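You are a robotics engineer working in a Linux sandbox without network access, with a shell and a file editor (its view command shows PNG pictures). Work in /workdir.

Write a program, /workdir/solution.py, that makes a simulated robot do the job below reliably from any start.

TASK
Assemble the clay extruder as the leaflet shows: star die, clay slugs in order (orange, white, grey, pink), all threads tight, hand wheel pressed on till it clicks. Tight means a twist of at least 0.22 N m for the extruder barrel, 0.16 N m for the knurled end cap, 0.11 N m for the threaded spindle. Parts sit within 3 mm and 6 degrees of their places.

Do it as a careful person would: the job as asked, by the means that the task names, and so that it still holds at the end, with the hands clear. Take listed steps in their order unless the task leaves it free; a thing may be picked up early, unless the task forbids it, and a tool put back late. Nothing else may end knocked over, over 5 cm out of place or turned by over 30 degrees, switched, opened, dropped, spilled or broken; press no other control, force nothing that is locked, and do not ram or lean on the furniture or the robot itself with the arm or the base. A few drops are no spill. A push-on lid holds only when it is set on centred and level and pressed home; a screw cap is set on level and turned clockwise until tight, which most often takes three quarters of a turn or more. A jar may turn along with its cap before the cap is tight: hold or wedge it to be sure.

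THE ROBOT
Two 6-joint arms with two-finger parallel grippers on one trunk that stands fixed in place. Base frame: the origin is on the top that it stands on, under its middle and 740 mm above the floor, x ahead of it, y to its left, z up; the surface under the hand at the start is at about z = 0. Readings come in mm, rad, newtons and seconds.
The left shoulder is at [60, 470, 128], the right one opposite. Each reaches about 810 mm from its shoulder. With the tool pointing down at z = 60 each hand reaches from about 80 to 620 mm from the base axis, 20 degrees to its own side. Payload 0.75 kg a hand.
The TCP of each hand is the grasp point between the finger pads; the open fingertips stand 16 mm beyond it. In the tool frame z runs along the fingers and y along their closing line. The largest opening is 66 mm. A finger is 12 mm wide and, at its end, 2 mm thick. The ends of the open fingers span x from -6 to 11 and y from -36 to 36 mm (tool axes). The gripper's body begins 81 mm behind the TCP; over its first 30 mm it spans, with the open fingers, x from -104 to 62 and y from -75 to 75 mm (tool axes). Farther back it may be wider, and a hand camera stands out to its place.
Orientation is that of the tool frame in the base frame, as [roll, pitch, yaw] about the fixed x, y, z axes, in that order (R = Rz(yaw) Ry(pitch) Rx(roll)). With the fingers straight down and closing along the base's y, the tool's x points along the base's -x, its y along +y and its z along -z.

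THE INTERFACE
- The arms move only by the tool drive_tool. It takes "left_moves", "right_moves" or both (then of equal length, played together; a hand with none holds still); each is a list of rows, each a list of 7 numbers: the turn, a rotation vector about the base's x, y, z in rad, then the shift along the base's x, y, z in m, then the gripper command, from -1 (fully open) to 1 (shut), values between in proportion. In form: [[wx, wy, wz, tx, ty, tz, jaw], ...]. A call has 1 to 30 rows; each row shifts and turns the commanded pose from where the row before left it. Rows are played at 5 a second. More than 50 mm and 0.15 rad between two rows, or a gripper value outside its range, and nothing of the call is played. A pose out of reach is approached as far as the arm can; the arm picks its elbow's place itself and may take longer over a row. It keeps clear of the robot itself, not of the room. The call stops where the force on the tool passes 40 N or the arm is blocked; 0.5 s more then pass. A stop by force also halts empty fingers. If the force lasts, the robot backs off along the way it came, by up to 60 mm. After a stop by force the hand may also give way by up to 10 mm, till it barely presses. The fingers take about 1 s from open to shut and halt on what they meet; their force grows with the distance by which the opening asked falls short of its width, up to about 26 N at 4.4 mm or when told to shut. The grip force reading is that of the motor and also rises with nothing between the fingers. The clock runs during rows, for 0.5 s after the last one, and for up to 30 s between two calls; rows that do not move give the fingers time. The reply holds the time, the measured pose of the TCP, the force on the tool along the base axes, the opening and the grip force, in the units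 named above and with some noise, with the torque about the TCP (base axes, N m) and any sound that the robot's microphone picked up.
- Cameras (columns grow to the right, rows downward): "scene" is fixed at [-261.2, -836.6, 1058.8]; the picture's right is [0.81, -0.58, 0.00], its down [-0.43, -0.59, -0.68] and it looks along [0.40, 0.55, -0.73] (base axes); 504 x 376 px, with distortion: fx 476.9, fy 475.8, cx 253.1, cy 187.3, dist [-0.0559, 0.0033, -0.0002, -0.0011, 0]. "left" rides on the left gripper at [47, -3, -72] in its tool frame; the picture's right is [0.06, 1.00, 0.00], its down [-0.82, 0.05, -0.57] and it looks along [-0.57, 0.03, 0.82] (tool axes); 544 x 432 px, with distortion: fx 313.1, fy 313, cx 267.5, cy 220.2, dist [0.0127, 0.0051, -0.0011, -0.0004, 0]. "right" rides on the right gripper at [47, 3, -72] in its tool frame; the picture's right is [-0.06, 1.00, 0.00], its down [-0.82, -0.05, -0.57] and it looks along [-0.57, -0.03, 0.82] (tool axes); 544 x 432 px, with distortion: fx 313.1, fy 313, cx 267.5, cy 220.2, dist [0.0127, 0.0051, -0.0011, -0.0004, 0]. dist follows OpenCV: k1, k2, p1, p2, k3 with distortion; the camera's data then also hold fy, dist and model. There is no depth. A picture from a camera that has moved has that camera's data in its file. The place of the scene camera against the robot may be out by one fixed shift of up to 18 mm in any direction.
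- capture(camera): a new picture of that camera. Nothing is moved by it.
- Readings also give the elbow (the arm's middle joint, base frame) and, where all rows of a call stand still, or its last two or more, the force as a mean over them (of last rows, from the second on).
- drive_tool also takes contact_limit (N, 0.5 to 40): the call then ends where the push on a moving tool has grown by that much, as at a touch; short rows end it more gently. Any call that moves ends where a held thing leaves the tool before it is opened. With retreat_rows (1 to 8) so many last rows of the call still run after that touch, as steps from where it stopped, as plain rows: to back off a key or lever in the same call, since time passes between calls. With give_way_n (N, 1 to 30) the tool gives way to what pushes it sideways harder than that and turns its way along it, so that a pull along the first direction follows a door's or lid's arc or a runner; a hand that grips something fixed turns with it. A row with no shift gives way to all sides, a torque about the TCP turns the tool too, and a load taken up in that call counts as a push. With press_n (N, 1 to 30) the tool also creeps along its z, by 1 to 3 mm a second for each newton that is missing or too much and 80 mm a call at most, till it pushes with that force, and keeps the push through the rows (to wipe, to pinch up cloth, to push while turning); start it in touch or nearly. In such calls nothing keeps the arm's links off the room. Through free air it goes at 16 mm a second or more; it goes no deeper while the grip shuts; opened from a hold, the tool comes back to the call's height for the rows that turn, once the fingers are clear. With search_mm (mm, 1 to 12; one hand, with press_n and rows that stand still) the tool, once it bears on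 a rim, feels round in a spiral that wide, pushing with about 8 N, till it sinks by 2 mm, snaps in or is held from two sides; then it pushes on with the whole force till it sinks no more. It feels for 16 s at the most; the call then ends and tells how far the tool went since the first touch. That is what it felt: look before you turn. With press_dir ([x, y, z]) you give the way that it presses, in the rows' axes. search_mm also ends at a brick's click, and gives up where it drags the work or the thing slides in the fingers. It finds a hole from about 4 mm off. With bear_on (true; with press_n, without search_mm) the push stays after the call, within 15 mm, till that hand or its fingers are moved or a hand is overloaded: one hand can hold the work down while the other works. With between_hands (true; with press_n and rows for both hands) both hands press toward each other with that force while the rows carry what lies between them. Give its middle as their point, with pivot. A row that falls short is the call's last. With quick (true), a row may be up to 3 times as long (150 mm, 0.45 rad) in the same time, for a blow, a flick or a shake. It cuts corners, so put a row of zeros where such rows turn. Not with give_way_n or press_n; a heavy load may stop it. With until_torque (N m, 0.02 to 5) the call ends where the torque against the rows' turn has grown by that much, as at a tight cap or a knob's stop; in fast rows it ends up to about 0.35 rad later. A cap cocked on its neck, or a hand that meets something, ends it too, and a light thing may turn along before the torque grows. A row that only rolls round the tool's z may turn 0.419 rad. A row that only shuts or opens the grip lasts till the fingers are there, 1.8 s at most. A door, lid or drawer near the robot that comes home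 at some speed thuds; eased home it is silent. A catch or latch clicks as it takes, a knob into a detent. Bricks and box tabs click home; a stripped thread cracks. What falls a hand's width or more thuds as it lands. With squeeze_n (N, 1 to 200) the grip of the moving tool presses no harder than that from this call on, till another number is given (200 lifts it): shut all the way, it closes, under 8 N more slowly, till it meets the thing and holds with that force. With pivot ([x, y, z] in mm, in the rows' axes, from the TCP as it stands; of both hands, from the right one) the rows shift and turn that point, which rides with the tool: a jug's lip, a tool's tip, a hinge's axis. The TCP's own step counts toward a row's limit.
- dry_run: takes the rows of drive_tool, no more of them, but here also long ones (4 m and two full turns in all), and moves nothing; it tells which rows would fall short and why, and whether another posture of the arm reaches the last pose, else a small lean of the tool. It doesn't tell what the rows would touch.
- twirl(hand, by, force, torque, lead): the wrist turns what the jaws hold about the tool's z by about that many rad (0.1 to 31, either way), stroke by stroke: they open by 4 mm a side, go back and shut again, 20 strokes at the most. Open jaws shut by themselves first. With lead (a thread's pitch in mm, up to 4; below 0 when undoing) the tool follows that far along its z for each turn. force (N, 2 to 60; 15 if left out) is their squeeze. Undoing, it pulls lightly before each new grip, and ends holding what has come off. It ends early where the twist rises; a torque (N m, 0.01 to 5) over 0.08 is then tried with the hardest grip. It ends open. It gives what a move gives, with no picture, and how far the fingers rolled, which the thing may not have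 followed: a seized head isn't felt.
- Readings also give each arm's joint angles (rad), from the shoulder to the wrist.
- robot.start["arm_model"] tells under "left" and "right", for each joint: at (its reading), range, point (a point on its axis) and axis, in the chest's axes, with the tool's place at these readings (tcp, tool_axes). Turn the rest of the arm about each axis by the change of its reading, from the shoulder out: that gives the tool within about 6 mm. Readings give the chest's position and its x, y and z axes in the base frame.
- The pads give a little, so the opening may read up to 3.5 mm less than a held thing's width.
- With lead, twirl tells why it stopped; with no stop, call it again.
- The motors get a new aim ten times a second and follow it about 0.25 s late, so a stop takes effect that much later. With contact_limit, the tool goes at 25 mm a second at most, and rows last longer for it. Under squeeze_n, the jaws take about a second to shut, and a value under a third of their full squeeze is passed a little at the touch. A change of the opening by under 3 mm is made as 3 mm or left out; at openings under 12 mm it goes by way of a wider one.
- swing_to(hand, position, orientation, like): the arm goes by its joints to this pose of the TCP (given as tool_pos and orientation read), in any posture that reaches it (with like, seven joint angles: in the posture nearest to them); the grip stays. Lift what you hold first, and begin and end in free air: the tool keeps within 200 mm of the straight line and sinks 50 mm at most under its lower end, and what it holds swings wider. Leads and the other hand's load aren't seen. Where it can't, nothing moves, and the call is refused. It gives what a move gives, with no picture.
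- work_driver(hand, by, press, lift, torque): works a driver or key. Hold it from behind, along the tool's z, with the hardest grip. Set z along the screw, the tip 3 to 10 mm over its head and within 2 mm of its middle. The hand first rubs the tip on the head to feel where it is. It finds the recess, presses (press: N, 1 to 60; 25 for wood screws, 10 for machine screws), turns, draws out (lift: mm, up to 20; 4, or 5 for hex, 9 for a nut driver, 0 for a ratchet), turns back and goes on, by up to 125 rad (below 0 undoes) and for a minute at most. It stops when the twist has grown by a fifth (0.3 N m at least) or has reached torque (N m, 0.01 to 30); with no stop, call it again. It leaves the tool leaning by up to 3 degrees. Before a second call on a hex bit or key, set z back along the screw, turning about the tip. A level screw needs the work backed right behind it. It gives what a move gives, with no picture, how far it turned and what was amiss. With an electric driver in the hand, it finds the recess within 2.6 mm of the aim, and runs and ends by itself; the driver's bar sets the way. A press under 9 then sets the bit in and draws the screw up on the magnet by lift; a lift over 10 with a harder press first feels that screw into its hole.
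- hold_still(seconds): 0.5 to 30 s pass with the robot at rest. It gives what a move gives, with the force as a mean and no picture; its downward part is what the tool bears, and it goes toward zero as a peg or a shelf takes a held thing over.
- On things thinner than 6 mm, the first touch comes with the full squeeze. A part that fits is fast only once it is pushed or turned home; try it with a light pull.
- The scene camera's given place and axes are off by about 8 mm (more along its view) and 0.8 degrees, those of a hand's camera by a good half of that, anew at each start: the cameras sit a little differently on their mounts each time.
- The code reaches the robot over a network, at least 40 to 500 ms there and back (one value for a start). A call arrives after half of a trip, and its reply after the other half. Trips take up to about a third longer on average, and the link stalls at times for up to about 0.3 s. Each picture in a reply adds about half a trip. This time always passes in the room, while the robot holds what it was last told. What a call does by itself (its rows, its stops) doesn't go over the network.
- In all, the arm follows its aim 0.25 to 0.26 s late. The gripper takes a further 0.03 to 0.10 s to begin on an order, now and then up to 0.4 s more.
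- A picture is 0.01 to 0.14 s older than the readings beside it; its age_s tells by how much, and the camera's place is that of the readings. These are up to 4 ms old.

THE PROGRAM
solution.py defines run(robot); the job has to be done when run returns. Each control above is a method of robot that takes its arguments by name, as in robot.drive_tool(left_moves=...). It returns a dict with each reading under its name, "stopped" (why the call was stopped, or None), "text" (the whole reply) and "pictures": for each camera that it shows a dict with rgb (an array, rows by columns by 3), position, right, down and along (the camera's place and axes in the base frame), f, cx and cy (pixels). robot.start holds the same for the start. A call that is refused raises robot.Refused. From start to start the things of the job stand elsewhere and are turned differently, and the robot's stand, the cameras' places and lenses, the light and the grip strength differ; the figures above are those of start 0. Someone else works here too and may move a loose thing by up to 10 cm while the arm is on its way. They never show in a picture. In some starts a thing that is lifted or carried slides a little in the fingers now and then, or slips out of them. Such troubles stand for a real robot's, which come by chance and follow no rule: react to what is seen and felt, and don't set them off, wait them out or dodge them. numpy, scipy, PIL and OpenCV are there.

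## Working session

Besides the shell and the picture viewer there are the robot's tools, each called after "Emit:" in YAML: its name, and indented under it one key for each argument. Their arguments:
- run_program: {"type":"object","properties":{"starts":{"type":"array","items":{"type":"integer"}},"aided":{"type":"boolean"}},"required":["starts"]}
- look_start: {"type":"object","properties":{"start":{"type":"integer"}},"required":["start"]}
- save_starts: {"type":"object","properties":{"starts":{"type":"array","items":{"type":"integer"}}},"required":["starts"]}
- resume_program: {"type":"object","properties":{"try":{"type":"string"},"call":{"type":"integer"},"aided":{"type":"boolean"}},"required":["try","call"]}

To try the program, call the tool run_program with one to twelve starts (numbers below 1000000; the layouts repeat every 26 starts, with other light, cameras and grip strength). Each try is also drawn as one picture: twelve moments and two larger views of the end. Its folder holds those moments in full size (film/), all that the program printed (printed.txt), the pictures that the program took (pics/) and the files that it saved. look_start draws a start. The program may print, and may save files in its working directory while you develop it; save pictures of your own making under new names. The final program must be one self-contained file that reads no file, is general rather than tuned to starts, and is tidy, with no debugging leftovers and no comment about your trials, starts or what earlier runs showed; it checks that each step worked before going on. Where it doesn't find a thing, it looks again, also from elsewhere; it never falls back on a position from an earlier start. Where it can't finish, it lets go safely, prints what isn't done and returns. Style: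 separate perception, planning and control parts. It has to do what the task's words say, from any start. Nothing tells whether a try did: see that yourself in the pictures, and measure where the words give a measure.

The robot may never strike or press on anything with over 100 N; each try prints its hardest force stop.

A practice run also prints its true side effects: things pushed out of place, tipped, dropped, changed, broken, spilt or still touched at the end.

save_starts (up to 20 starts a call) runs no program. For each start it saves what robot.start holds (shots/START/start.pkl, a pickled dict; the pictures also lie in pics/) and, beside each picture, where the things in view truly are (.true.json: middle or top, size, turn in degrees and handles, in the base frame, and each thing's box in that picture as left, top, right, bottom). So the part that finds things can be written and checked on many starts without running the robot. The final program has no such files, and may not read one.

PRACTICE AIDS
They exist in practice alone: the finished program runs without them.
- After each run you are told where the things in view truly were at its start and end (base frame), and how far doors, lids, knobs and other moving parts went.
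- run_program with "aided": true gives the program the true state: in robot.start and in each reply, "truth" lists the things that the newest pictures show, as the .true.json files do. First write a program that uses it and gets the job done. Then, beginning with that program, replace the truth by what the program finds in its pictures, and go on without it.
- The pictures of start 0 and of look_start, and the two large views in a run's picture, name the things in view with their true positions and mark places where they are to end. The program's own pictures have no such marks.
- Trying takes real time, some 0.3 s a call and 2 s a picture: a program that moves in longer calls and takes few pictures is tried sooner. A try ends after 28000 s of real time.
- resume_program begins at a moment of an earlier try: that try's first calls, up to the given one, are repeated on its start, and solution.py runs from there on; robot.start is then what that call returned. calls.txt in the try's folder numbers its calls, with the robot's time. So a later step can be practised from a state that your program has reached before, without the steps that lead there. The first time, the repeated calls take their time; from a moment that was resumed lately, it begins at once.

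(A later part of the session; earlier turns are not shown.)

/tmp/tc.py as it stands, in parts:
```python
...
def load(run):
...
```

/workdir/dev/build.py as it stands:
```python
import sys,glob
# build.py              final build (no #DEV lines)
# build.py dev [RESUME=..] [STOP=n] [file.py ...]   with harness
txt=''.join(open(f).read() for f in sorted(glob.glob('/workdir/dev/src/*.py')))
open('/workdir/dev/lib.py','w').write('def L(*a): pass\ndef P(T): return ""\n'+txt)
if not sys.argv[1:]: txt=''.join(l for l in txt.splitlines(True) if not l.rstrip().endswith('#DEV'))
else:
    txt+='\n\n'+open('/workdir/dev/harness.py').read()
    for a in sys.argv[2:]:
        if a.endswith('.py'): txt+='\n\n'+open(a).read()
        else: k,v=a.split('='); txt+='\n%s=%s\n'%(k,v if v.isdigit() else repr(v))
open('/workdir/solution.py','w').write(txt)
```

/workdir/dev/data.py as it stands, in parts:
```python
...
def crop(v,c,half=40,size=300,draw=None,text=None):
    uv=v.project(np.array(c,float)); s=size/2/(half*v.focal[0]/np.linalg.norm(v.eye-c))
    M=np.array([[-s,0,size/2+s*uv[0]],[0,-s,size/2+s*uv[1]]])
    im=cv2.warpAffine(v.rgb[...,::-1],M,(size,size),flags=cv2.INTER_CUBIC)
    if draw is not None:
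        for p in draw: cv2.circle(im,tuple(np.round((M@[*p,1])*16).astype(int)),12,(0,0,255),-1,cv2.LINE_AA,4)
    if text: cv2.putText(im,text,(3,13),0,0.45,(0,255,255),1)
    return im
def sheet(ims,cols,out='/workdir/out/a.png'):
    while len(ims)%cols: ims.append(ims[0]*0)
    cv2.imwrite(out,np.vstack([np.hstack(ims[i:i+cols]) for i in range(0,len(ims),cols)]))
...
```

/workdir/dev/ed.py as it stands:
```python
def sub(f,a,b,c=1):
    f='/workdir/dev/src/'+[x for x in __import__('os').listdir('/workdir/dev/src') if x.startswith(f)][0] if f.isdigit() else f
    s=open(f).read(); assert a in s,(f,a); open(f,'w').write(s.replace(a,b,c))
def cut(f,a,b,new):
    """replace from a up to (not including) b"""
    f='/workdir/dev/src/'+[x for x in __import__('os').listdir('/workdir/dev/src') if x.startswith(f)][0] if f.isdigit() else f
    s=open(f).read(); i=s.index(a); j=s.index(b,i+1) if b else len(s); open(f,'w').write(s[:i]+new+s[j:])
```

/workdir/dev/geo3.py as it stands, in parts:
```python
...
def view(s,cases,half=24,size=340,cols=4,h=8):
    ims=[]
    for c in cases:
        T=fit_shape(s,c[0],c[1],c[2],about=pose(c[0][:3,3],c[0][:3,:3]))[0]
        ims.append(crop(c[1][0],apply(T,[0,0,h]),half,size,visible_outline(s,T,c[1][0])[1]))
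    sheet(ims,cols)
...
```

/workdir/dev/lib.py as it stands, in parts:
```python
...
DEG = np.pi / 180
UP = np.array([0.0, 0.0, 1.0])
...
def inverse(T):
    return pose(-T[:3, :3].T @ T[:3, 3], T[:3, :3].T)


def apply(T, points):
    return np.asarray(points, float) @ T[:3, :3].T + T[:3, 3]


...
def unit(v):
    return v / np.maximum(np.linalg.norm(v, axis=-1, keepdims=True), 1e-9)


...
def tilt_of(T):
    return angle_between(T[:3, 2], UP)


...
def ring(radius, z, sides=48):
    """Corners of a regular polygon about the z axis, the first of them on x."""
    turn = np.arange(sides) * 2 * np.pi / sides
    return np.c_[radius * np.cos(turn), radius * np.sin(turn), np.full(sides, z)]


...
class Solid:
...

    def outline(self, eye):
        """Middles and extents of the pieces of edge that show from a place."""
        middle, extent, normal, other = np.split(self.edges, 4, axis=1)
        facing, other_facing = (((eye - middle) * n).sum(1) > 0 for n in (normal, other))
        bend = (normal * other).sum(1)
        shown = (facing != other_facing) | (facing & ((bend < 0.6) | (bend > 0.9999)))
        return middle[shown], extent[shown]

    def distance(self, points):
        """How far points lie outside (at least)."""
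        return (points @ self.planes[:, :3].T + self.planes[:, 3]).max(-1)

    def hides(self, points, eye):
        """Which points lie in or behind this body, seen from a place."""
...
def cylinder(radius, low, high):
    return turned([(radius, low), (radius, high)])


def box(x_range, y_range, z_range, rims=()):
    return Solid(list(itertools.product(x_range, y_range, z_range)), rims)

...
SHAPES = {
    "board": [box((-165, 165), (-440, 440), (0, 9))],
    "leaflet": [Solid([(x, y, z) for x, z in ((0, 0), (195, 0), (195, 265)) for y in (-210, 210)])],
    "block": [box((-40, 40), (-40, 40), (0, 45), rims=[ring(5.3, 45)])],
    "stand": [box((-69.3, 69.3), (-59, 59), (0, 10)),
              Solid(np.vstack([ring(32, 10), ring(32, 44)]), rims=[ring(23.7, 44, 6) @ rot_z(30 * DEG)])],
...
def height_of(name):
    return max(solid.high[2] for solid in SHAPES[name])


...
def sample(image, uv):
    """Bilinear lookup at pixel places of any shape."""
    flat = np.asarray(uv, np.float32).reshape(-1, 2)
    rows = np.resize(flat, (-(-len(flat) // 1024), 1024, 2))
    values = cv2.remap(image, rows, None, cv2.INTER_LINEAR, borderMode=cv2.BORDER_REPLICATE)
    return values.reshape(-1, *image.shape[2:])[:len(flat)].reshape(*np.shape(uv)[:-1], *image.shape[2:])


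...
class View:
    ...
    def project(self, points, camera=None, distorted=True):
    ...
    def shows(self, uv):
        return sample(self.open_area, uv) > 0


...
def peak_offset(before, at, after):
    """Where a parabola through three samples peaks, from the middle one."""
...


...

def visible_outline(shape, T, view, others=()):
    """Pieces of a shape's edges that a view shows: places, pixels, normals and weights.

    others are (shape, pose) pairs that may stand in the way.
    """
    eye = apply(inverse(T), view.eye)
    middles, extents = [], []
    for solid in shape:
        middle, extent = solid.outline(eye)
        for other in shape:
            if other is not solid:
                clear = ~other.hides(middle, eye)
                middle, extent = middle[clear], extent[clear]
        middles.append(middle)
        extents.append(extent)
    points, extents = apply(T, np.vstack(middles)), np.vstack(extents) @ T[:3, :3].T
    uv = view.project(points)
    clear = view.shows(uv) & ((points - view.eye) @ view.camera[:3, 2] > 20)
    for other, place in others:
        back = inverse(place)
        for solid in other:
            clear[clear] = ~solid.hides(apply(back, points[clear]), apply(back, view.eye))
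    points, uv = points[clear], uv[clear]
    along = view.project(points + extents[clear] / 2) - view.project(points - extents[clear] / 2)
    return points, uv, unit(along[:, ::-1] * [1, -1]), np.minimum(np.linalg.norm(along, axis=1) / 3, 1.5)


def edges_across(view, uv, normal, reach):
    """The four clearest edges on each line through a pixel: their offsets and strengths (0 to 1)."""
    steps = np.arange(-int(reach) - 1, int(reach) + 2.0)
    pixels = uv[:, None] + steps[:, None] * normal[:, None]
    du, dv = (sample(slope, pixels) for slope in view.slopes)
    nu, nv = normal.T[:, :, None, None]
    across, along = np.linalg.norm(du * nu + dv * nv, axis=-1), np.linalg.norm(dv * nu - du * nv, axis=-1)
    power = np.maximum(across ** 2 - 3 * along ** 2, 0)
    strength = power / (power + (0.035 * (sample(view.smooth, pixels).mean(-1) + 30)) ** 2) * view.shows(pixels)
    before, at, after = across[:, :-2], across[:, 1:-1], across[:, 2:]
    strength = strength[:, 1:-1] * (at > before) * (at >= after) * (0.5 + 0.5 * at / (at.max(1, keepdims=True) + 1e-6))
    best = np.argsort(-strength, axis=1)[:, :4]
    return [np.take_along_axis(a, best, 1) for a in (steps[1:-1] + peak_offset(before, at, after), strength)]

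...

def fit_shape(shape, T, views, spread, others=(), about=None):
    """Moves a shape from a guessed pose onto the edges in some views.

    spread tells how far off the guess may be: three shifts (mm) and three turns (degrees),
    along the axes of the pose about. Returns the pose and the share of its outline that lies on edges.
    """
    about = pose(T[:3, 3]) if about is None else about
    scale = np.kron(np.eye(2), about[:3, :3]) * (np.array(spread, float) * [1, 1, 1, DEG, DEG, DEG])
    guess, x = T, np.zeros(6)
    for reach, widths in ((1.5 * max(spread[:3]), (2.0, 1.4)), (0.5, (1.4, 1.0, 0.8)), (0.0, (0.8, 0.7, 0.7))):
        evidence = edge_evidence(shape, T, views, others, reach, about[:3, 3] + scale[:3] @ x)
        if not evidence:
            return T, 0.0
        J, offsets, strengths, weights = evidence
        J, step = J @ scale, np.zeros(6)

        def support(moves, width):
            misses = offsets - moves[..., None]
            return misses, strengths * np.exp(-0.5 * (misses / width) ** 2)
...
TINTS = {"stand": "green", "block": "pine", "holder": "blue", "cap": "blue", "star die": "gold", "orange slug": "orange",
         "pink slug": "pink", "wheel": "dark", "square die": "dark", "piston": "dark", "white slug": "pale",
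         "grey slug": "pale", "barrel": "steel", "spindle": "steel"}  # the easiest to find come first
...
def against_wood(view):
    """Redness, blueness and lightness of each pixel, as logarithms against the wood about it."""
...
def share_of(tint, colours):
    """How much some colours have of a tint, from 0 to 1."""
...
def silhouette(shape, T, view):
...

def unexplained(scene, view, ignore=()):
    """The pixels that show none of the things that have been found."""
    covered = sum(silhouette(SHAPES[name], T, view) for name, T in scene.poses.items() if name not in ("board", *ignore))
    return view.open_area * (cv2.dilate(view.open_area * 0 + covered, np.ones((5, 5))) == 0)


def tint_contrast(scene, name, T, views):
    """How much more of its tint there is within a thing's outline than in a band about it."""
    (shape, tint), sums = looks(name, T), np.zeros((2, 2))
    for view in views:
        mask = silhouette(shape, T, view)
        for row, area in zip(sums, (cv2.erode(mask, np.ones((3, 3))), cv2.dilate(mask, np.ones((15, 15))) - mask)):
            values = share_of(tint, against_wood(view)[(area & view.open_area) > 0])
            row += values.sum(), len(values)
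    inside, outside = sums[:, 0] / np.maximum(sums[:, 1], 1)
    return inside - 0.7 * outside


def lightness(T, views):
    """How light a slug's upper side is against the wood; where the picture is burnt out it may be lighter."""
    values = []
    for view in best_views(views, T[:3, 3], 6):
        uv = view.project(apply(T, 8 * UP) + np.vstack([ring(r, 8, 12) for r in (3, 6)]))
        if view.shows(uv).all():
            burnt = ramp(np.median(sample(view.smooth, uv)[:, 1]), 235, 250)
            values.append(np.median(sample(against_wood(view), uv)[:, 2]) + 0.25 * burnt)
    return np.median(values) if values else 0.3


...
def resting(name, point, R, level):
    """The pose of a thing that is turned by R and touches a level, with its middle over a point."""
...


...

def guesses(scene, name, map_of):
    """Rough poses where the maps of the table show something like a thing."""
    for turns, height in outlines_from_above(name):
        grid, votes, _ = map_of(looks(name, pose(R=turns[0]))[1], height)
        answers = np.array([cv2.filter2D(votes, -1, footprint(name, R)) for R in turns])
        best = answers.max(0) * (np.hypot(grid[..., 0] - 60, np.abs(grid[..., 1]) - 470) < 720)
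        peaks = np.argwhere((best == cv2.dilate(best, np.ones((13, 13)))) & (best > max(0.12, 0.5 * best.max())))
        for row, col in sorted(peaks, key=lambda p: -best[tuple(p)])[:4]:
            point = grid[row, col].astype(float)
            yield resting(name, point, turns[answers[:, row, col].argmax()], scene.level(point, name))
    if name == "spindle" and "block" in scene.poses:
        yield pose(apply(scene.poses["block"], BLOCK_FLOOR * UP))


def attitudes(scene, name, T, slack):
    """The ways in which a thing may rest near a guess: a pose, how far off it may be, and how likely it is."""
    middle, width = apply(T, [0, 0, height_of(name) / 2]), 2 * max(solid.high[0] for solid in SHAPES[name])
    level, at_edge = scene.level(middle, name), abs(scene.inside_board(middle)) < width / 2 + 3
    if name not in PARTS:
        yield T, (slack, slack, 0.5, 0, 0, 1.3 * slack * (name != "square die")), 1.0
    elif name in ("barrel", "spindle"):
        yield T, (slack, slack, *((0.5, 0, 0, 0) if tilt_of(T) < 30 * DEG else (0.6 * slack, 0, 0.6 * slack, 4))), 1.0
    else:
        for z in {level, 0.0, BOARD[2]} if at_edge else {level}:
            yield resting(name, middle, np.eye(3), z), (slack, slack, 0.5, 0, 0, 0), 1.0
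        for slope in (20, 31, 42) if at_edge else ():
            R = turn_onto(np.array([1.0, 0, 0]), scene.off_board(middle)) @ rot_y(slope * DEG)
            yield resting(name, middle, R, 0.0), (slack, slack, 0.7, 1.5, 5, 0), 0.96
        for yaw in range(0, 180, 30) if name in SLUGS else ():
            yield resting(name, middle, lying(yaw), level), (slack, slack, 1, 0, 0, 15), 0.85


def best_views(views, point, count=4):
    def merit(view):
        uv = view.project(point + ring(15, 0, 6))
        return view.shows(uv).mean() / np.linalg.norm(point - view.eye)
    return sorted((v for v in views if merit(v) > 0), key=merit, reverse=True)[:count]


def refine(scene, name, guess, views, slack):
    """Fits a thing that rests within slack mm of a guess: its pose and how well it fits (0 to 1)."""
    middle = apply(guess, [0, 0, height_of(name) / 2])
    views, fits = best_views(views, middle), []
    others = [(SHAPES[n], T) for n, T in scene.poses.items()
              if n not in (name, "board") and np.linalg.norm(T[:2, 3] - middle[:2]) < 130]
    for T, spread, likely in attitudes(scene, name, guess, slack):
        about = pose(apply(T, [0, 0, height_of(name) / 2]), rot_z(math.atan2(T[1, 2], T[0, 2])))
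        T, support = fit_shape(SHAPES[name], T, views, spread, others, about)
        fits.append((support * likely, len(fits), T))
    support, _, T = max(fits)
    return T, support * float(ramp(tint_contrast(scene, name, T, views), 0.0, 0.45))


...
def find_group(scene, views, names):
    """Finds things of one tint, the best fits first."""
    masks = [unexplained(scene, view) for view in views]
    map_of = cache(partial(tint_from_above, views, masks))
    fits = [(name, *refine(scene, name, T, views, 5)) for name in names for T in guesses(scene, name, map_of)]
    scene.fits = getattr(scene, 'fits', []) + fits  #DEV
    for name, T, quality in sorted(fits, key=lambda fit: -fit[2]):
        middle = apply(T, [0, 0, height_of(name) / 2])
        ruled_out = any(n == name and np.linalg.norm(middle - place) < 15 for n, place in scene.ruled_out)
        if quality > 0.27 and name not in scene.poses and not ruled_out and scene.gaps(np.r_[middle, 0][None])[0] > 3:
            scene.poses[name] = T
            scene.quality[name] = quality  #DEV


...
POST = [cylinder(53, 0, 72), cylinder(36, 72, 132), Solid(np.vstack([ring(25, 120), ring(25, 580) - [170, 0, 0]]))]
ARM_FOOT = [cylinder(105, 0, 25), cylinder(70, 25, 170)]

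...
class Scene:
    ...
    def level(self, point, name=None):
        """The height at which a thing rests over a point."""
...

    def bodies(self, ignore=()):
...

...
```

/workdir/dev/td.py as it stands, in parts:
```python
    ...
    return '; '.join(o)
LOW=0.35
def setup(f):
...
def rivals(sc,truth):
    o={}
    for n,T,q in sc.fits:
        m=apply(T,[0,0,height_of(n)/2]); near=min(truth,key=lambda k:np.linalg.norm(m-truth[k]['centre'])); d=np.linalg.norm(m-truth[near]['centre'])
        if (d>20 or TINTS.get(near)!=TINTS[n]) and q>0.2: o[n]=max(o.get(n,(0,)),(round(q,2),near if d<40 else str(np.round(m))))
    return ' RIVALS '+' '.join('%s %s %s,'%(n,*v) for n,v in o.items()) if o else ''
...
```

```bash
cd /workdir/dev; python3 - <<'EOF'
from ed import *
sub('60','ARM_FOOT = [cylinder(105, 0, 25), cylinder(70, 25, 170)]','ARM_FOOT = [box((-105, 105), (-110, 110), (0, 15)), cylinder(70, 15, 170)]')
sub('50','''    """The pixels that show none of the things that have been found."""
    covered = sum(silhouette(SHAPES[name], T, view) for name, T in scene.poses.items() if name not in ("board", *ignore))
    return view.open_area * (cv2.dilate(view.open_area * 0 + covered, np.ones((5, 5))) == 0)''','''    """The pixels that show neither the robot nor any of the things that have been found."""
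    covered = sum(silhouette(shape, T, view) for shape, T in scene.bodies())
    return view.open_area * (cv2.dilate(covered, np.ones((5, 5))) == 0)''')
sub('50','def unexplained(scene, view, ignore=()):','def unexplained(scene, view):')
sub('50','def tint_contrast(scene, name, T, views):','def tint_contrast(name, T, views):')
sub('50','tint_contrast(scene, name, T, views), 0.0','tint_contrast(name, T, views), 0.0')
sub('50','''        best = answers.max(0) * (np.hypot(grid[..., 0] - 60, np.abs(grid[..., 1]) - 470) < 720)
        peaks = np.argwhere((best == cv2.dilate(best, np.ones((13, 13)))) & (best > max(0.12, 0.5 * best.max())))
        for row, col in sorted(peaks, key=lambda p: -best[tuple(p)])[:4]:
            point = grid[row, col].astype(float)
            yield resting(name, point, turns[answers[:, row, col].argmax()], scene.level(point, name))
''','''        best = answers.max(0) * within_reach(grid)
        peaks = np.argwhere((best == cv2.dilate(best, np.ones((13, 13)))) & (best > max(0.12, 0.35 * best.max())))
        for row, col in sorted(peaks, key=lambda p: -best[tuple(p)])[:6]:
            point = grid[row, col].astype(float)
            yield resting(name, point, turns[answers[:, row, col].argmax()], scene.level(point, name))
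''')
sub('50','def guesses(scene, name, map_of):','''def within_reach(points):
    """Which points of the table lie where a hand can get to."""
    x, y = points[..., 0], np.abs(points[..., 1])
    return (np.hypot(x - 60, y - 470) < 720) & (np.hypot(x, y) > 85) & (y < 525) & ((x > 180) | (y < 345))


def guesses(scene, name, map_of):''')
sub('td.py','and q>0.2:','and q>0.25:')
EOF
python3 build.py dev; OMP_NUM_THREADS=1 python3 td.py '037*/w' '036_start0/w00' '036_start9/w'
```

```text
037_1/w001 7s  [0.46 0.37] c37
037_1/w002 7s  RIVALS white slug 0.26 barrel, grey slug 0.26 barrel, [0.62 0.37] c30
037_1/w003 7s  [0.52 0.39] c52
037_10/w001 7s !!grey slug q0.50 [ 1. -0. -1.] t20/32; spindle MISSING [0.64 0.2 ] c58
037_10/w002 6s !!barrel q0.44 [-11.  -3.  -1.] t91/90; spindle MISSING [0.61 0.21] c57
037_10/w003 7s !!grey slug q0.50 [ 0.  1. -5.] t0/32; spindle MISSING RIVALS white slug 0.28 spindle, grey slug 0.28 spindle, [0.68 0.19] c43
037_11/w001 7s !!grey slug q0.44 [ 1. -0. -2.] t19/36 RIVALS white slug 0.27 barrel, grey slug 0.27 barrel, [0.56 0.35] c46
037_11/w002 7s !!grey slug q0.47 [ 1. -0. -2.] t19/36; barrel q0.28  [0.57 0.31] c25
037_11/w003 7s !!grey slug q0.44 [ 2. -0. -2.] t17/36 RIVALS white slug 0.26 barrel, grey slug 0.26 barrel, [0.56 0.3 ] c50
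037_13/w001 7s  RIVALS white slug 0.32 spindle, grey slug 0.32 spindle, [0.55 0.29] c56
037_13/w002 8s orange slug q0.28 ; spindle q0.29  [0.69 0.34] c59
037_13/w003 9s orange slug q0.34 ; spindle q0.32  [0.65 0.27] c55
037_15/w001 8s  [0.71 0.31] c43
037_15/w002 7s  [0.8  0.32] c28
037_15/w003 9s  [0.76 0.31] c45
037_19/w001 8s spindle MISSING RIVALS white slug 0.26 barrel, grey slug 0.26 barrel, [0.78 0.29] c33
037_19/w002 7s !!spindle q0.29 [ 8.  4. -2.] t81/83 [0.79 0.32] c33
037_19/w003 6s  RIVALS white slug 0.29 spindle, grey slug 0.29 spindle, [0.63 0.29] c39
037_22/w001 6s  [0.8  0.33] c48
037_22/w002 7s  RIVALS white slug 0.25 grey slug, grey slug 0.25 grey slug, [0.8  0.33] c29
037_22/w003 7s  RIVALS spindle 0.26 sealed green paint pot, [0.79 0.32] c41
037_24/w001 7s  RIVALS white slug 0.26 barrel, grey slug 0.26 barrel, barrel 0.27 sealed red paint pot, [0.72 0.31] c28
037_24/w002 8s  [0.64 0.29] c45
037_24/w003 8s spindle MISSING [0.67 0.3 ] c49
037_4/w001 7s spindle MISSING RIVALS barrel 0.26 [679. 372.  21.], [0.7  0.32] c89
037_4/w002 7s  [0.74 0.31] c88
037_4/w003 8s  [0.75 0.3 ] c83
037_6/w001 7s  RIVALS white slug 0.26 spindle, grey slug 0.26 spindle, [0.7  0.23] c22
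037_6/w002 7s !!barrel q0.34 [ 2. 15. -2.] t92/90 RIVALS white slug 0.26 spindle, grey slug 0.26 spindle, [0.66 0.24] c21
037_6/w003 7s  RIVALS white slug 0.29 spindle, grey slug 0.29 spindle, [0.65 0.23] c39
037_8/w001 7s !!orange slug q0.47 [ 0.  0. -6.] t0/38; spindle q0.33  [0.83 0.32] c55
037_8/w002 7s !!orange slug q0.45 [ 1. -0. -2.] t21/38 [0.86 0.31] c63
037_8/w003 7s !!orange slug q0.50 [ 0.  0. -6.] t0/38 [0.82 0.33] c88
036_0/w001 6s !!orange slug q0.40 [-1.  0. -5.] t0/27 [0.68 0.26] c91
036_0/w002 7s !!orange slug q0.42 [ 1. -0. -1.] t16/27 [0.82 0.28] c0
036_0/w003 6s !!orange slug q0.37 [-1. -0. -5.] t0/27; grey slug MISSING [0.76] c92
036_9/w001 7s  [0.67 0.3 ] c37
036_9/w021_recover 7s  RIVALS barrel 0.28 [696. 278.  22.], [0.67 0.31] c12
036_9/w022 7s  [0.58 0.3 ] c76
036_9/w023 7s  [0.58 0.29] c5
036_9/w036_recover 7s  RIVALS barrel 0.26 [697. 278.  21.], [0.75 0.32] c51
036_9/w037 6s spindle q0.33  [0.72 0.3 ] c45
036_9/w038 7s  RIVALS barrel 0.25 [ 694. -273.   21.], [0.78 0.29] c44
036_9/w042_recover 6s  RIVALS barrel 0.27 [696. 278.  22.], [0.59 0.31] c11
036_9/w043 6s  [0.76 0.3 ] c77
036_9/w044_recover 6s  RIVALS barrel 0.25 [697. 275.  22.], [0.73 0.29] c5
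036_9/w045 6s  RIVALS barrel 0.28 [696. 278.  22.], [0.66 0.31] c54
```

```bash
cd /workdir/dev; cat > t9.py <<'EOF'
from td import *
ims=[]; name=sys.argv[1]
for a in sys.argv[2:]:
    f=glob.glob('/workdir/runs/'+a+'*.pkl')[0]
    V,sc,truth=setup(f)
    d=pickle.load(open(f[:-4]+'.sc','rb')); sc.poses={k:v for k,v in d['poses'].items() if k!=name}
    c=np.array(truth[name]['centre'],float)
    n,T,q=max((x for x in d['fits'] if x[0]==name and np.linalg.norm(apply(x[1],[0,0,height_of(name)/2])-c)<25),key=lambda x:x[2])
    m=apply(T,[0,0,height_of(name)/2])
    for v in best_views(V,m):
        uv=visible_outline(SHAPES[name],T,v)[1]
        ims.append(crop(v,m,height_of(name)*0.45+16,300,uv[::2],'%s q%.2f'%(a[9:],q)))
sheet(ims,4)
EOF
python3 t9.py spindle 037_start10/w001 037_start19/w001 037_start4/w001 037_start24/w002
```

```text
(no output)
```

View /workdir/out/a.png

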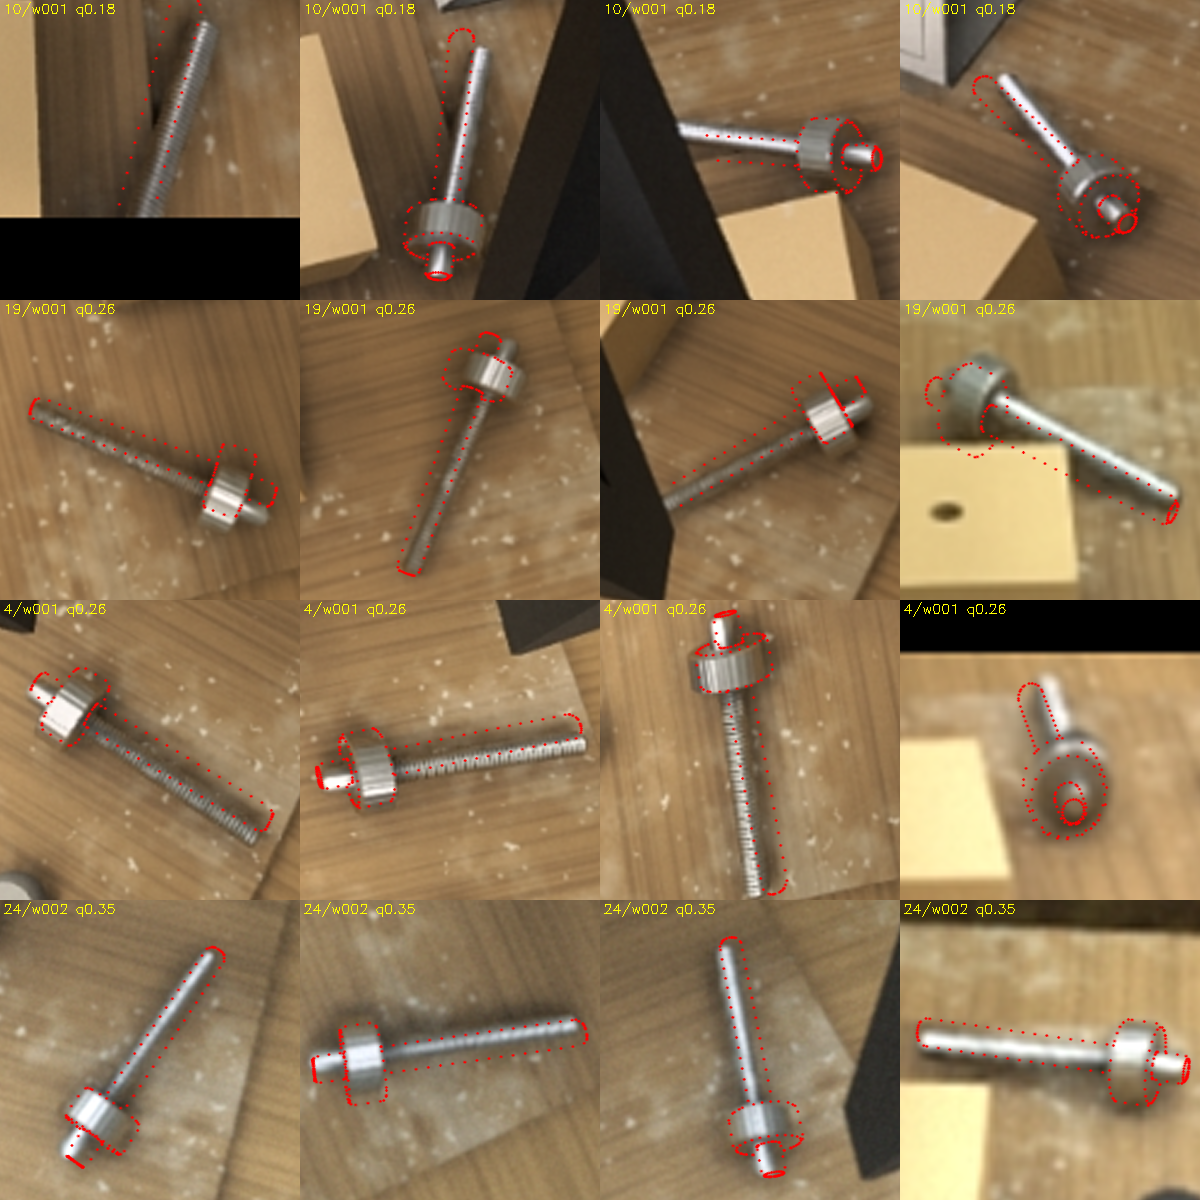

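```bash
cd /workdir/dev; python3 - <<'EOF'
from ed import *
cut('10','    def outline(self, eye):','    def distance(self','''    def outline(self, eye):
        """The pieces of edge that show from a place: rows of middle, extent and, on the border, a way outwards."""
        middle, extent, normal, other = np.split(self.edges, 4, axis=1)
        facing, other_facing = (((eye - middle) * n).sum(1) > 0 for n in (normal, other))
        bend, border = (normal * other).sum(1), facing != other_facing
        shown = border | (facing & ((bend < 0.6) | (bend > 0.9999)))
        return np.c_[middle, extent, (normal + other) * border[:, None]][shown]

''')
cut('45','def visible_outline','def fit_shape','''def visible_outline(shape, T, view, others=()):
    """Pieces of a shape's edges that a view shows: places, pixels, normals, weights and which are on the border.

    others are (shape, pose) pairs that may stand in the way. On the border the normals point outwards.
    """
    eye, pieces = apply(inverse(T), view.eye), []
    for solid in shape:
        own = solid.outline(eye)
        for other in shape:
            if other is not solid:
                own = own[~other.hides(own[:, :3], eye)]
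        pieces.append(own)
    points, extents, outwards = (vectors @ T[:3, :3].T for vectors in np.split(np.vstack(pieces), 3, axis=1))
    points = points + T[:3, 3]
    uv = view.project(points)
    clear = view.shows(uv) & ((points - view.eye) @ view.camera[:3, 2] > 20)
    for other, place in others:
        back = inverse(place)
        for solid in other:
            clear[clear] = ~solid.hides(apply(back, points[clear]), apply(back, view.eye))
    points, uv, extents, outwards = points[clear], uv[clear], extents[clear], outwards[clear]
    along = view.project(points + extents / 2) - view.project(points - extents / 2)
    normals = unit(along[:, ::-1] * [1, -1])
    normals[((view.project(points + outwards) - uv) * normals).sum(1) < 0] *= -1
    return points, uv, normals, np.minimum(np.linalg.norm(along, axis=1) / 3, 1.5), outwards.any(1)


def edges_across(view, uv, normal, reach, tint, border):
    """The four clearest edges on each line through a pixel: their offsets and strengths (0 to about 1).

    On the border of a thing of some tint, those count most that have the tint on their inner side.
    """
    steps = np.arange(-int(reach) - 1, int(reach) + 2.0)
    pixels = uv[:, None] + steps[:, None] * normal[:, None]
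    du, dv = (sample(slope, pixels) for slope in view.slopes)
    nu, nv = normal.T[:, :, None, None]
    across, along = np.linalg.norm(du * nu + dv * nv, axis=-1), np.linalg.norm(dv * nu - du * nv, axis=-1)
    power = np.maximum(across ** 2 - 3 * along ** 2, 0)
    strength = power / (power + (0.035 * (sample(view.smooth, pixels).mean(-1) + 30)) ** 2) * view.shows(pixels)
    if tint:
        shares = share_of(tint, sample(against_wood(view), pixels))
        falls = cv2.filter2D(shares, -1, np.array([[1, 1, 1, 0, -1, -1, -1]]) / 3, borderType=cv2.BORDER_REPLICATE)
        strength *= 1 + np.clip(3 * falls, -0.9, 0.5) * border[:, None]
    before, at, after = across[:, :-2], across[:, 1:-1], across[:, 2:]
    strength = strength[:, 1:-1] * (at > before) * (at >= after) * (0.5 + 0.5 * at / (at.max(1, keepdims=True) + 1e-6))
    best = np.argsort(-strength, axis=1)[:, :4]
    return [np.take_along_axis(a, best, 1) for a in (steps[1:-1] + peak_offset(before, at, after), strength)]


def edge_evidence(shape, T, views, others, reach, pivot, tint):
    """For each visible piece of edge: pixels moved per change of pose, nearby edges and a weight."""
    found = []
    for view in views:
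        points, uv, normal, weight, border = visible_outline(shape, T, view, others)
        if len(points) > 5:
            slopes = np.stack([((view.project(points + 0.1 * axis) - uv) * normal).sum(1) * 10 for axis in np.eye(3)], 1)
            pixels = min(4 + reach * np.linalg.norm(slopes, axis=1).max(), 40)
            edges = edges_across(view, uv, normal, pixels, tint, border)
            found.append((np.c_[slopes, np.cross(points - pivot, slopes)], *edges, weight))
    return [np.concatenate(column) for column in zip(*found)]


''')
sub('45','def fit_shape(shape, T, views, spread, others=(), about=None):','def fit_shape(shape, T, views, spread, others=(), about=None, tint=None):')
sub('45','about[:3, 3] + scale[:3] @ x)','about[:3, 3] + scale[:3] @ x, tint)')
sub('50','fit_shape(SHAPES[name], T, views, spread, others, about)','fit_shape(SHAPES[name], T, views, spread, others, about, TINTS[name])')
EOF
python3 build.py dev; OMP_NUM_THREADS=1 python3 td.py '037*/w' '036_start0/w00' '036_start9/w00' '036_start9/w02' | sed 's/grey slug 0\.[0-9]* [a-z]*,//'
```

```text
037_1/w001 7s  RIVALS white slug 0.28 barrel,  [0.46 0.37] c37
037_1/w002 7s  RIVALS orange slug 0.26 sealed red paint pot, white slug 0.31 barrel,  [0.62 0.37] c30
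037_1/w003 7s  RIVALS white slug 0.29 barrel,  spindle 0.26 sealed green paint pot, [0.52 0.39] c52
037_10/w001 7s !!grey slug q0.64 [ 1. -0. -1.] t20/32; !!spindle q0.43 [ 6.  4. -1.] t83/77 [0.64 0.2 ] c58
037_10/w002 6s !!barrel q0.53 [-12.  -3.  -1.] t91/90 RIVALS orange slug 0.25 sealed red paint pot, [0.61 0.21] c57
037_10/w003 6s !!spindle q0.39 [ 4.  2. -4.] t86/77 RIVALS white slug 0.32 spindle,  [0.68 0.2 ] c43
037_11/w001 6s  RIVALS white slug 0.31 barrel,  [0.56 0.35] c46
037_11/w002 6s  RIVALS white slug 0.28 barrel,  [0.57 0.31] c25
037_11/w003 6s !!grey slug q0.55 [ 2.  0. -1.] t29/36 RIVALS white slug 0.34 barrel,  [0.56 0.31] c50
037_13/w001 6s  RIVALS white slug 0.37 spindle,  [0.55 0.29] c56
037_13/w002 6s  RIVALS orange slug 0.26 sealed red paint pot, [0.69 0.34] c59
037_13/w003 7s  RIVALS white slug 0.26 [432. -38.  24.], grey slug 0.26 [432. -38.  24.], [0.65 0.27] c55
037_15/w001 7s  RIVALS white slug 0.27 barrel,  [0.71 0.31] c43
037_15/w002 7s  RIVALS orange slug 0.26 sealed red paint pot, [0.8  0.32] c28
037_15/w003 7s  RIVALS spindle 0.25 sealed green paint pot, [0.76 0.31] c45
037_19/w001 7s  RIVALS white slug 0.31 barrel,  [0.78 0.29] c33
037_19/w002 6s  [0.79 0.32] c33
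037_19/w003 6s  RIVALS white slug 0.32 spindle,  [0.63 0.29] c39
037_22/w001 7s  RIVALS white slug 0.32 barrel,  spindle 0.25 sealed green paint pot, [0.8  0.33] c48
037_22/w002 7s  RIVALS orange slug 0.27 sealed red paint pot, white slug 0.29 grey slug, grey slug 0.29 grey slug, [0.8  0.33] c29
037_22/w003 7s  RIVALS white slug 0.26 spindle,  spindle 0.26 sealed green paint pot, [0.79 0.32] c41
037_24/w001 7s  RIVALS square die 0.25 sealed green paint pot, white slug 0.31 barrel,  barrel 0.27 sealed red paint pot, [0.72 0.31] c28
037_24/w002 7s  [0.64 0.29] c45
037_24/w003 7s  RIVALS white slug 0.26 barrel,  [0.67 0.3 ] c49
037_4/w001 7s  RIVALS barrel 0.37 [679. 372.  21.], spindle 0.32 [671. 363.  12.], [0.7  0.32] c89
037_4/w002 7s  RIVALS orange slug 0.33 sealed red paint pot, white slug 0.26 barrel,  barrel 0.32 [ 694. -301.   22.], spindle 0.3 [671. 368.  13.], [0.74 0.31] c88
037_4/w003 7s  RIVALS spindle 0.41 [680. 262.   7.], [0.75 0.3 ] c83
037_6/w001 7s  RIVALS white slug 0.32 spindle,  [0.7  0.23] c22
037_6/w002 7s !!barrel q0.40 [ 2. 15. -2.] t92/90 RIVALS white slug 0.33 spindle,  [0.66 0.24] c21
037_6/w003 7s  RIVALS white slug 0.35 spindle,  [0.65 0.23] c39
037_8/w001 7s !!orange slug q0.60 [ 1. -0. -2.] t22/38; !!spindle q0.47 [367. 555.  -8.] t87/83 RIVALS white slug 0.25 barrel,  barrel 0.34 [686. 265.  22.], spindle 0.47 [679. 270.  12.], [0.83 0.32] c55
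037_8/w002 7s !!orange slug q0.58 [ 1. -0. -2.] t21/38 RIVALS white slug 0.3 barrel,  barrel 0.28 [685. 263.  22.], [0.86 0.31] c63
037_8/w003 7s !!orange slug q0.61 [ 0.  0. -6.] t0/38 RIVALS barrel 0.37 [695. 265.  16.], spindle 0.43 [679. 341.  12.], [0.82 0.33] c88
036_0/w001 7s !!orange slug q0.48 [-1. -0. -5.] t0/27 RIVALS barrel 0.34 [702. 227.  22.], [0.68 0.26] c91
036_0/w002 8s  RIVALS orange slug 0.3 sealed red paint pot, white slug 0.27 [386.  64.  24.], grey slug 0.27 [386.  64.  24.], barrel 0.36 [ 700. -318.   22.], [0.82 0.28] c0
036_0/w003 7s !!orange slug q0.47 [-1.  0. -5.] t0/27; grey slug MISSING RIVALS barrel 0.3 [704. 359.  21.], spindle 0.29 [700. 213.   8.], [0.76] c92
036_9/w001 7s  RIVALS barrel 0.29 [697. 270.  22.], spindle 0.34 [ 684. -280.   14.], [0.67 0.3 ] c37
036_9/w021_recover 7s  RIVALS white slug 0.32 barrel,  barrel 0.4 [696. 278.  22.], [0.67 0.31] c12
036_9/w022 7s !!spindle q0.45 [328. 722.  -8.] t87/84 RIVALS barrel 0.25 [ 695. -266.   21.], spindle 0.45 [689. 345.  12.], [0.58 0.3 ] c76
036_9/w023 7s  RIVALS barrel 0.36 [697. 278.  21.], spindle 0.39 [ 686. -266.   12.], [0.58 0.29] c5
```

```bash
cd /workdir/dev; python3 t9.py barrel 037_start10/w002 037_start6/w002 037_start11/w002
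```

```text
(no output)
```

View /workdir/out/a.png

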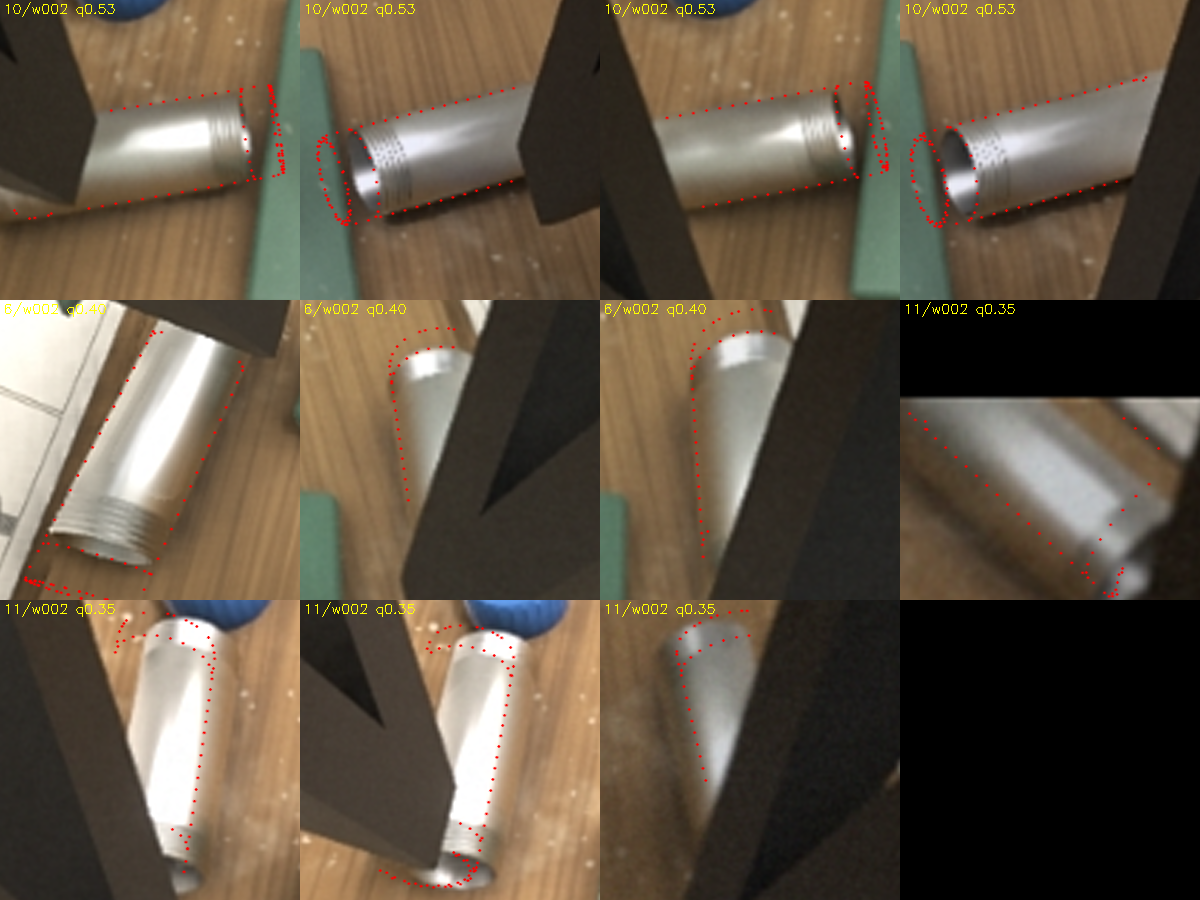

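```bash
cd /workdir/dev; python3 - <<'EOF'
from ed import *
sub('50','''        yield T, (slack, slack, *((0.5, 0, 0, 0) if tilt_of(T) < 30 * DEG else (0.6 * slack, 0, 0.6 * slack, 4))), 1.0
''','''        upright = tilt_of(T) < 30 * DEG
        yield T, (slack, slack, 0.5, 0, 0, 0) if upright else (2.2 * slack, slack, 0.6 * slack, 0, 0.8 * slack, 4), 1.0
''')
cut('50','def best_views','def refine','''def best_views(views, name, T, count=5):
    """The views that show most of a thing from nearest by."""
    points = apply(T, np.vstack([solid.corners for solid in SHAPES[name]]))

    def merit(view):
        return view.shows(view.project(points)).mean() / np.linalg.norm(points.mean(0) - view.eye)
    return sorted((v for v in views if merit(v) > 0), key=merit, reverse=True)[:count]


''')
sub('50','best_views(views, middle), []','best_views(views, name, guess), []')
sub('50','best_views(views, T[:3, 3], 6)','best_views(views, "white slug", T)')
sub('50','(y < 525) & ((x > 180)','(x < 645) & (y < 525) & ((x > 180)')
sub('50','quality > 0.27','quality > 0.33')
sub('td.py',"and q>0.25:","and q>0.3:")
sub('td.py',"LOW=0.35","LOW=0.47")
EOF
python3 build.py dev; OMP_NUM_THREADS=1 python3 td.py '037*/w' '036_start0/w00' '036_start9/w00' '036_start9/w02' | sed 's/grey slug 0\.[0-9]* [a-z]*,//'
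```

```text
037_1/w001 9s  RIVALS white slug 0.32 spindle,  [0.47 0.36] c37
037_1/w002 10s  RIVALS white slug 0.3 spindle,  [0.64 0.35] c30
037_1/w003 10s  [0.46 0.39] c52
037_10/w001 8s spindle q0.45  [0.64 0.2 ] c58
037_10/w002 8s !!barrel q0.49 [-12.  -3.  -1.] t90/90 [0.61 0.22] c57
037_10/w003 8s !!spindle q0.40 [ 5.  2. -1.] t85/77 [0.68 0.2 ] c43
037_11/w001 8s  RIVALS white slug 0.31 spindle,  [0.56 0.47] c46
037_11/w002 8s barrel q0.35  RIVALS white slug 0.36 spindle,  [0.57 0.39] c25
037_11/w003 8s !!grey slug q0.55 [ 2.  0. -2.] t18/36 RIVALS white slug 0.31 barrel,  [0.56 0.39] c50
037_13/w001 8s  RIVALS white slug 0.36 spindle,  [0.54 0.29] c56
037_13/w002 7s orange slug q0.39 ; !!barrel q0.49 [-11.   3.  -0.] t90/90; spindle q0.45  [0.66 0.34] c59
037_13/w003 8s orange slug q0.39  RIVALS white slug 0.37 spindle,  [0.65 0.38] c55
037_15/w001 8s  [0.71 0.32] c43
037_15/w002 8s  RIVALS white slug 0.33 spindle,  [0.8  0.31] c28
037_15/w003 8s  [0.76 0.31] c45
037_19/w001 7s  [0.78 0.28] c33
037_19/w002 8s  [0.82 0.32] c33
037_19/w003 7s  RIVALS white slug 0.33 barrel,  [0.63 0.27] c39
037_22/w001 7s barrel q0.46  RIVALS white slug 0.32 barrel,  [0.83 0.33] c48
037_22/w002 7s  [0.81 0.33] c29
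037_22/w003 7s spindle q0.45  [0.79 0.32] c41
037_24/w001 9s spindle q0.47  RIVALS white slug 0.34 barrel,  [0.72 0.33] c28
037_24/w002 10s  [0.65 0.29] c45
037_24/w003 11s spindle q0.47  [0.67 0.3 ] c49
037_4/w001 9s spindle q0.46  [0.74 0.32] c89
037_4/w002 9s  RIVALS orange slug 0.33 sealed red paint pot, [0.77 0.31] c88
037_4/w003 8s  [0.75 0.3 ] c83
037_6/w001 7s  RIVALS white slug 0.32 spindle,  [0.7  0.23] c22
037_6/w002 7s barrel q0.46  RIVALS white slug 0.32 spindle,  [0.66 0.24] c21
037_6/w003 7s  [0.65 0.23] c39
037_8/w001 8s !!orange slug q0.61 [ 1. -0. -1.] t28/38; spindle q0.46  [0.83 0.32] c55
037_8/w002 8s !!orange slug q0.60 [ 1. -0. -1.] t25/38 [0.86 0.31] c63
037_8/w003 9s !!orange slug q0.61 [ 0. -0. -6.] t0/38 [0.82 0.33] c88
036_0/w001 8s !!orange slug q0.48 [-1. -0. -5.] t0/27 [0.68 0.26] c91
036_0/w002 9s !!orange slug q0.52 [ 0. -0. -2.] t16/27 RIVALS orange slug 0.32 sealed red paint pot, [0.82 0.27] c0
036_0/w003 8s !!orange slug q0.48 [-1. -0. -5.] t0/27 [0.76 0.25] c92
036_9/w001 8s  [0.69 0.3 ] c37
036_9/w021_recover 8s  RIVALS white slug 0.33 barrel,  [0.74 0.31] c12
036_9/w022 8s  [0.58 0.3 ] c76
036_9/w023 8s  [0.62 0.29] c5
```

```bash
cd /workdir/dev; cat > t10.py <<'EOF'
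from td import *
ims=[]
for a in sys.argv[1:]:
    f=glob.glob('/workdir/runs/'+a+'*.pkl')[0]
    V,sc,truth=setup(f)
    d=pickle.load(open(f[:-4]+'.sc','rb'))
    for name in ('white slug','grey slug'):
        T=d['poses'][name]; m=apply(T,[0,0,8]); vs=best_views(V,name,T,6)
        for i in range(6):
            if i>=len(vs): ims.append(ims[0]*0); continue
            v=vs[i]; uv=v.project(apply(T, 8 * UP) + np.vstack([ring(r, 8, 12) for r in (3, 6)]))
            ims.append(crop(v,m,40,180,None,'%s %.2f g%d'%(name[0],np.median(sample(against_wood(v), uv)[:, 2]),np.median(sample(v.smooth, uv)[:, 1]))))
sheet(ims,6)
EOF
python3 t10.py 037_start1/w001 037_start1/w003 037_start11/w001
```

```text
(no output)
```

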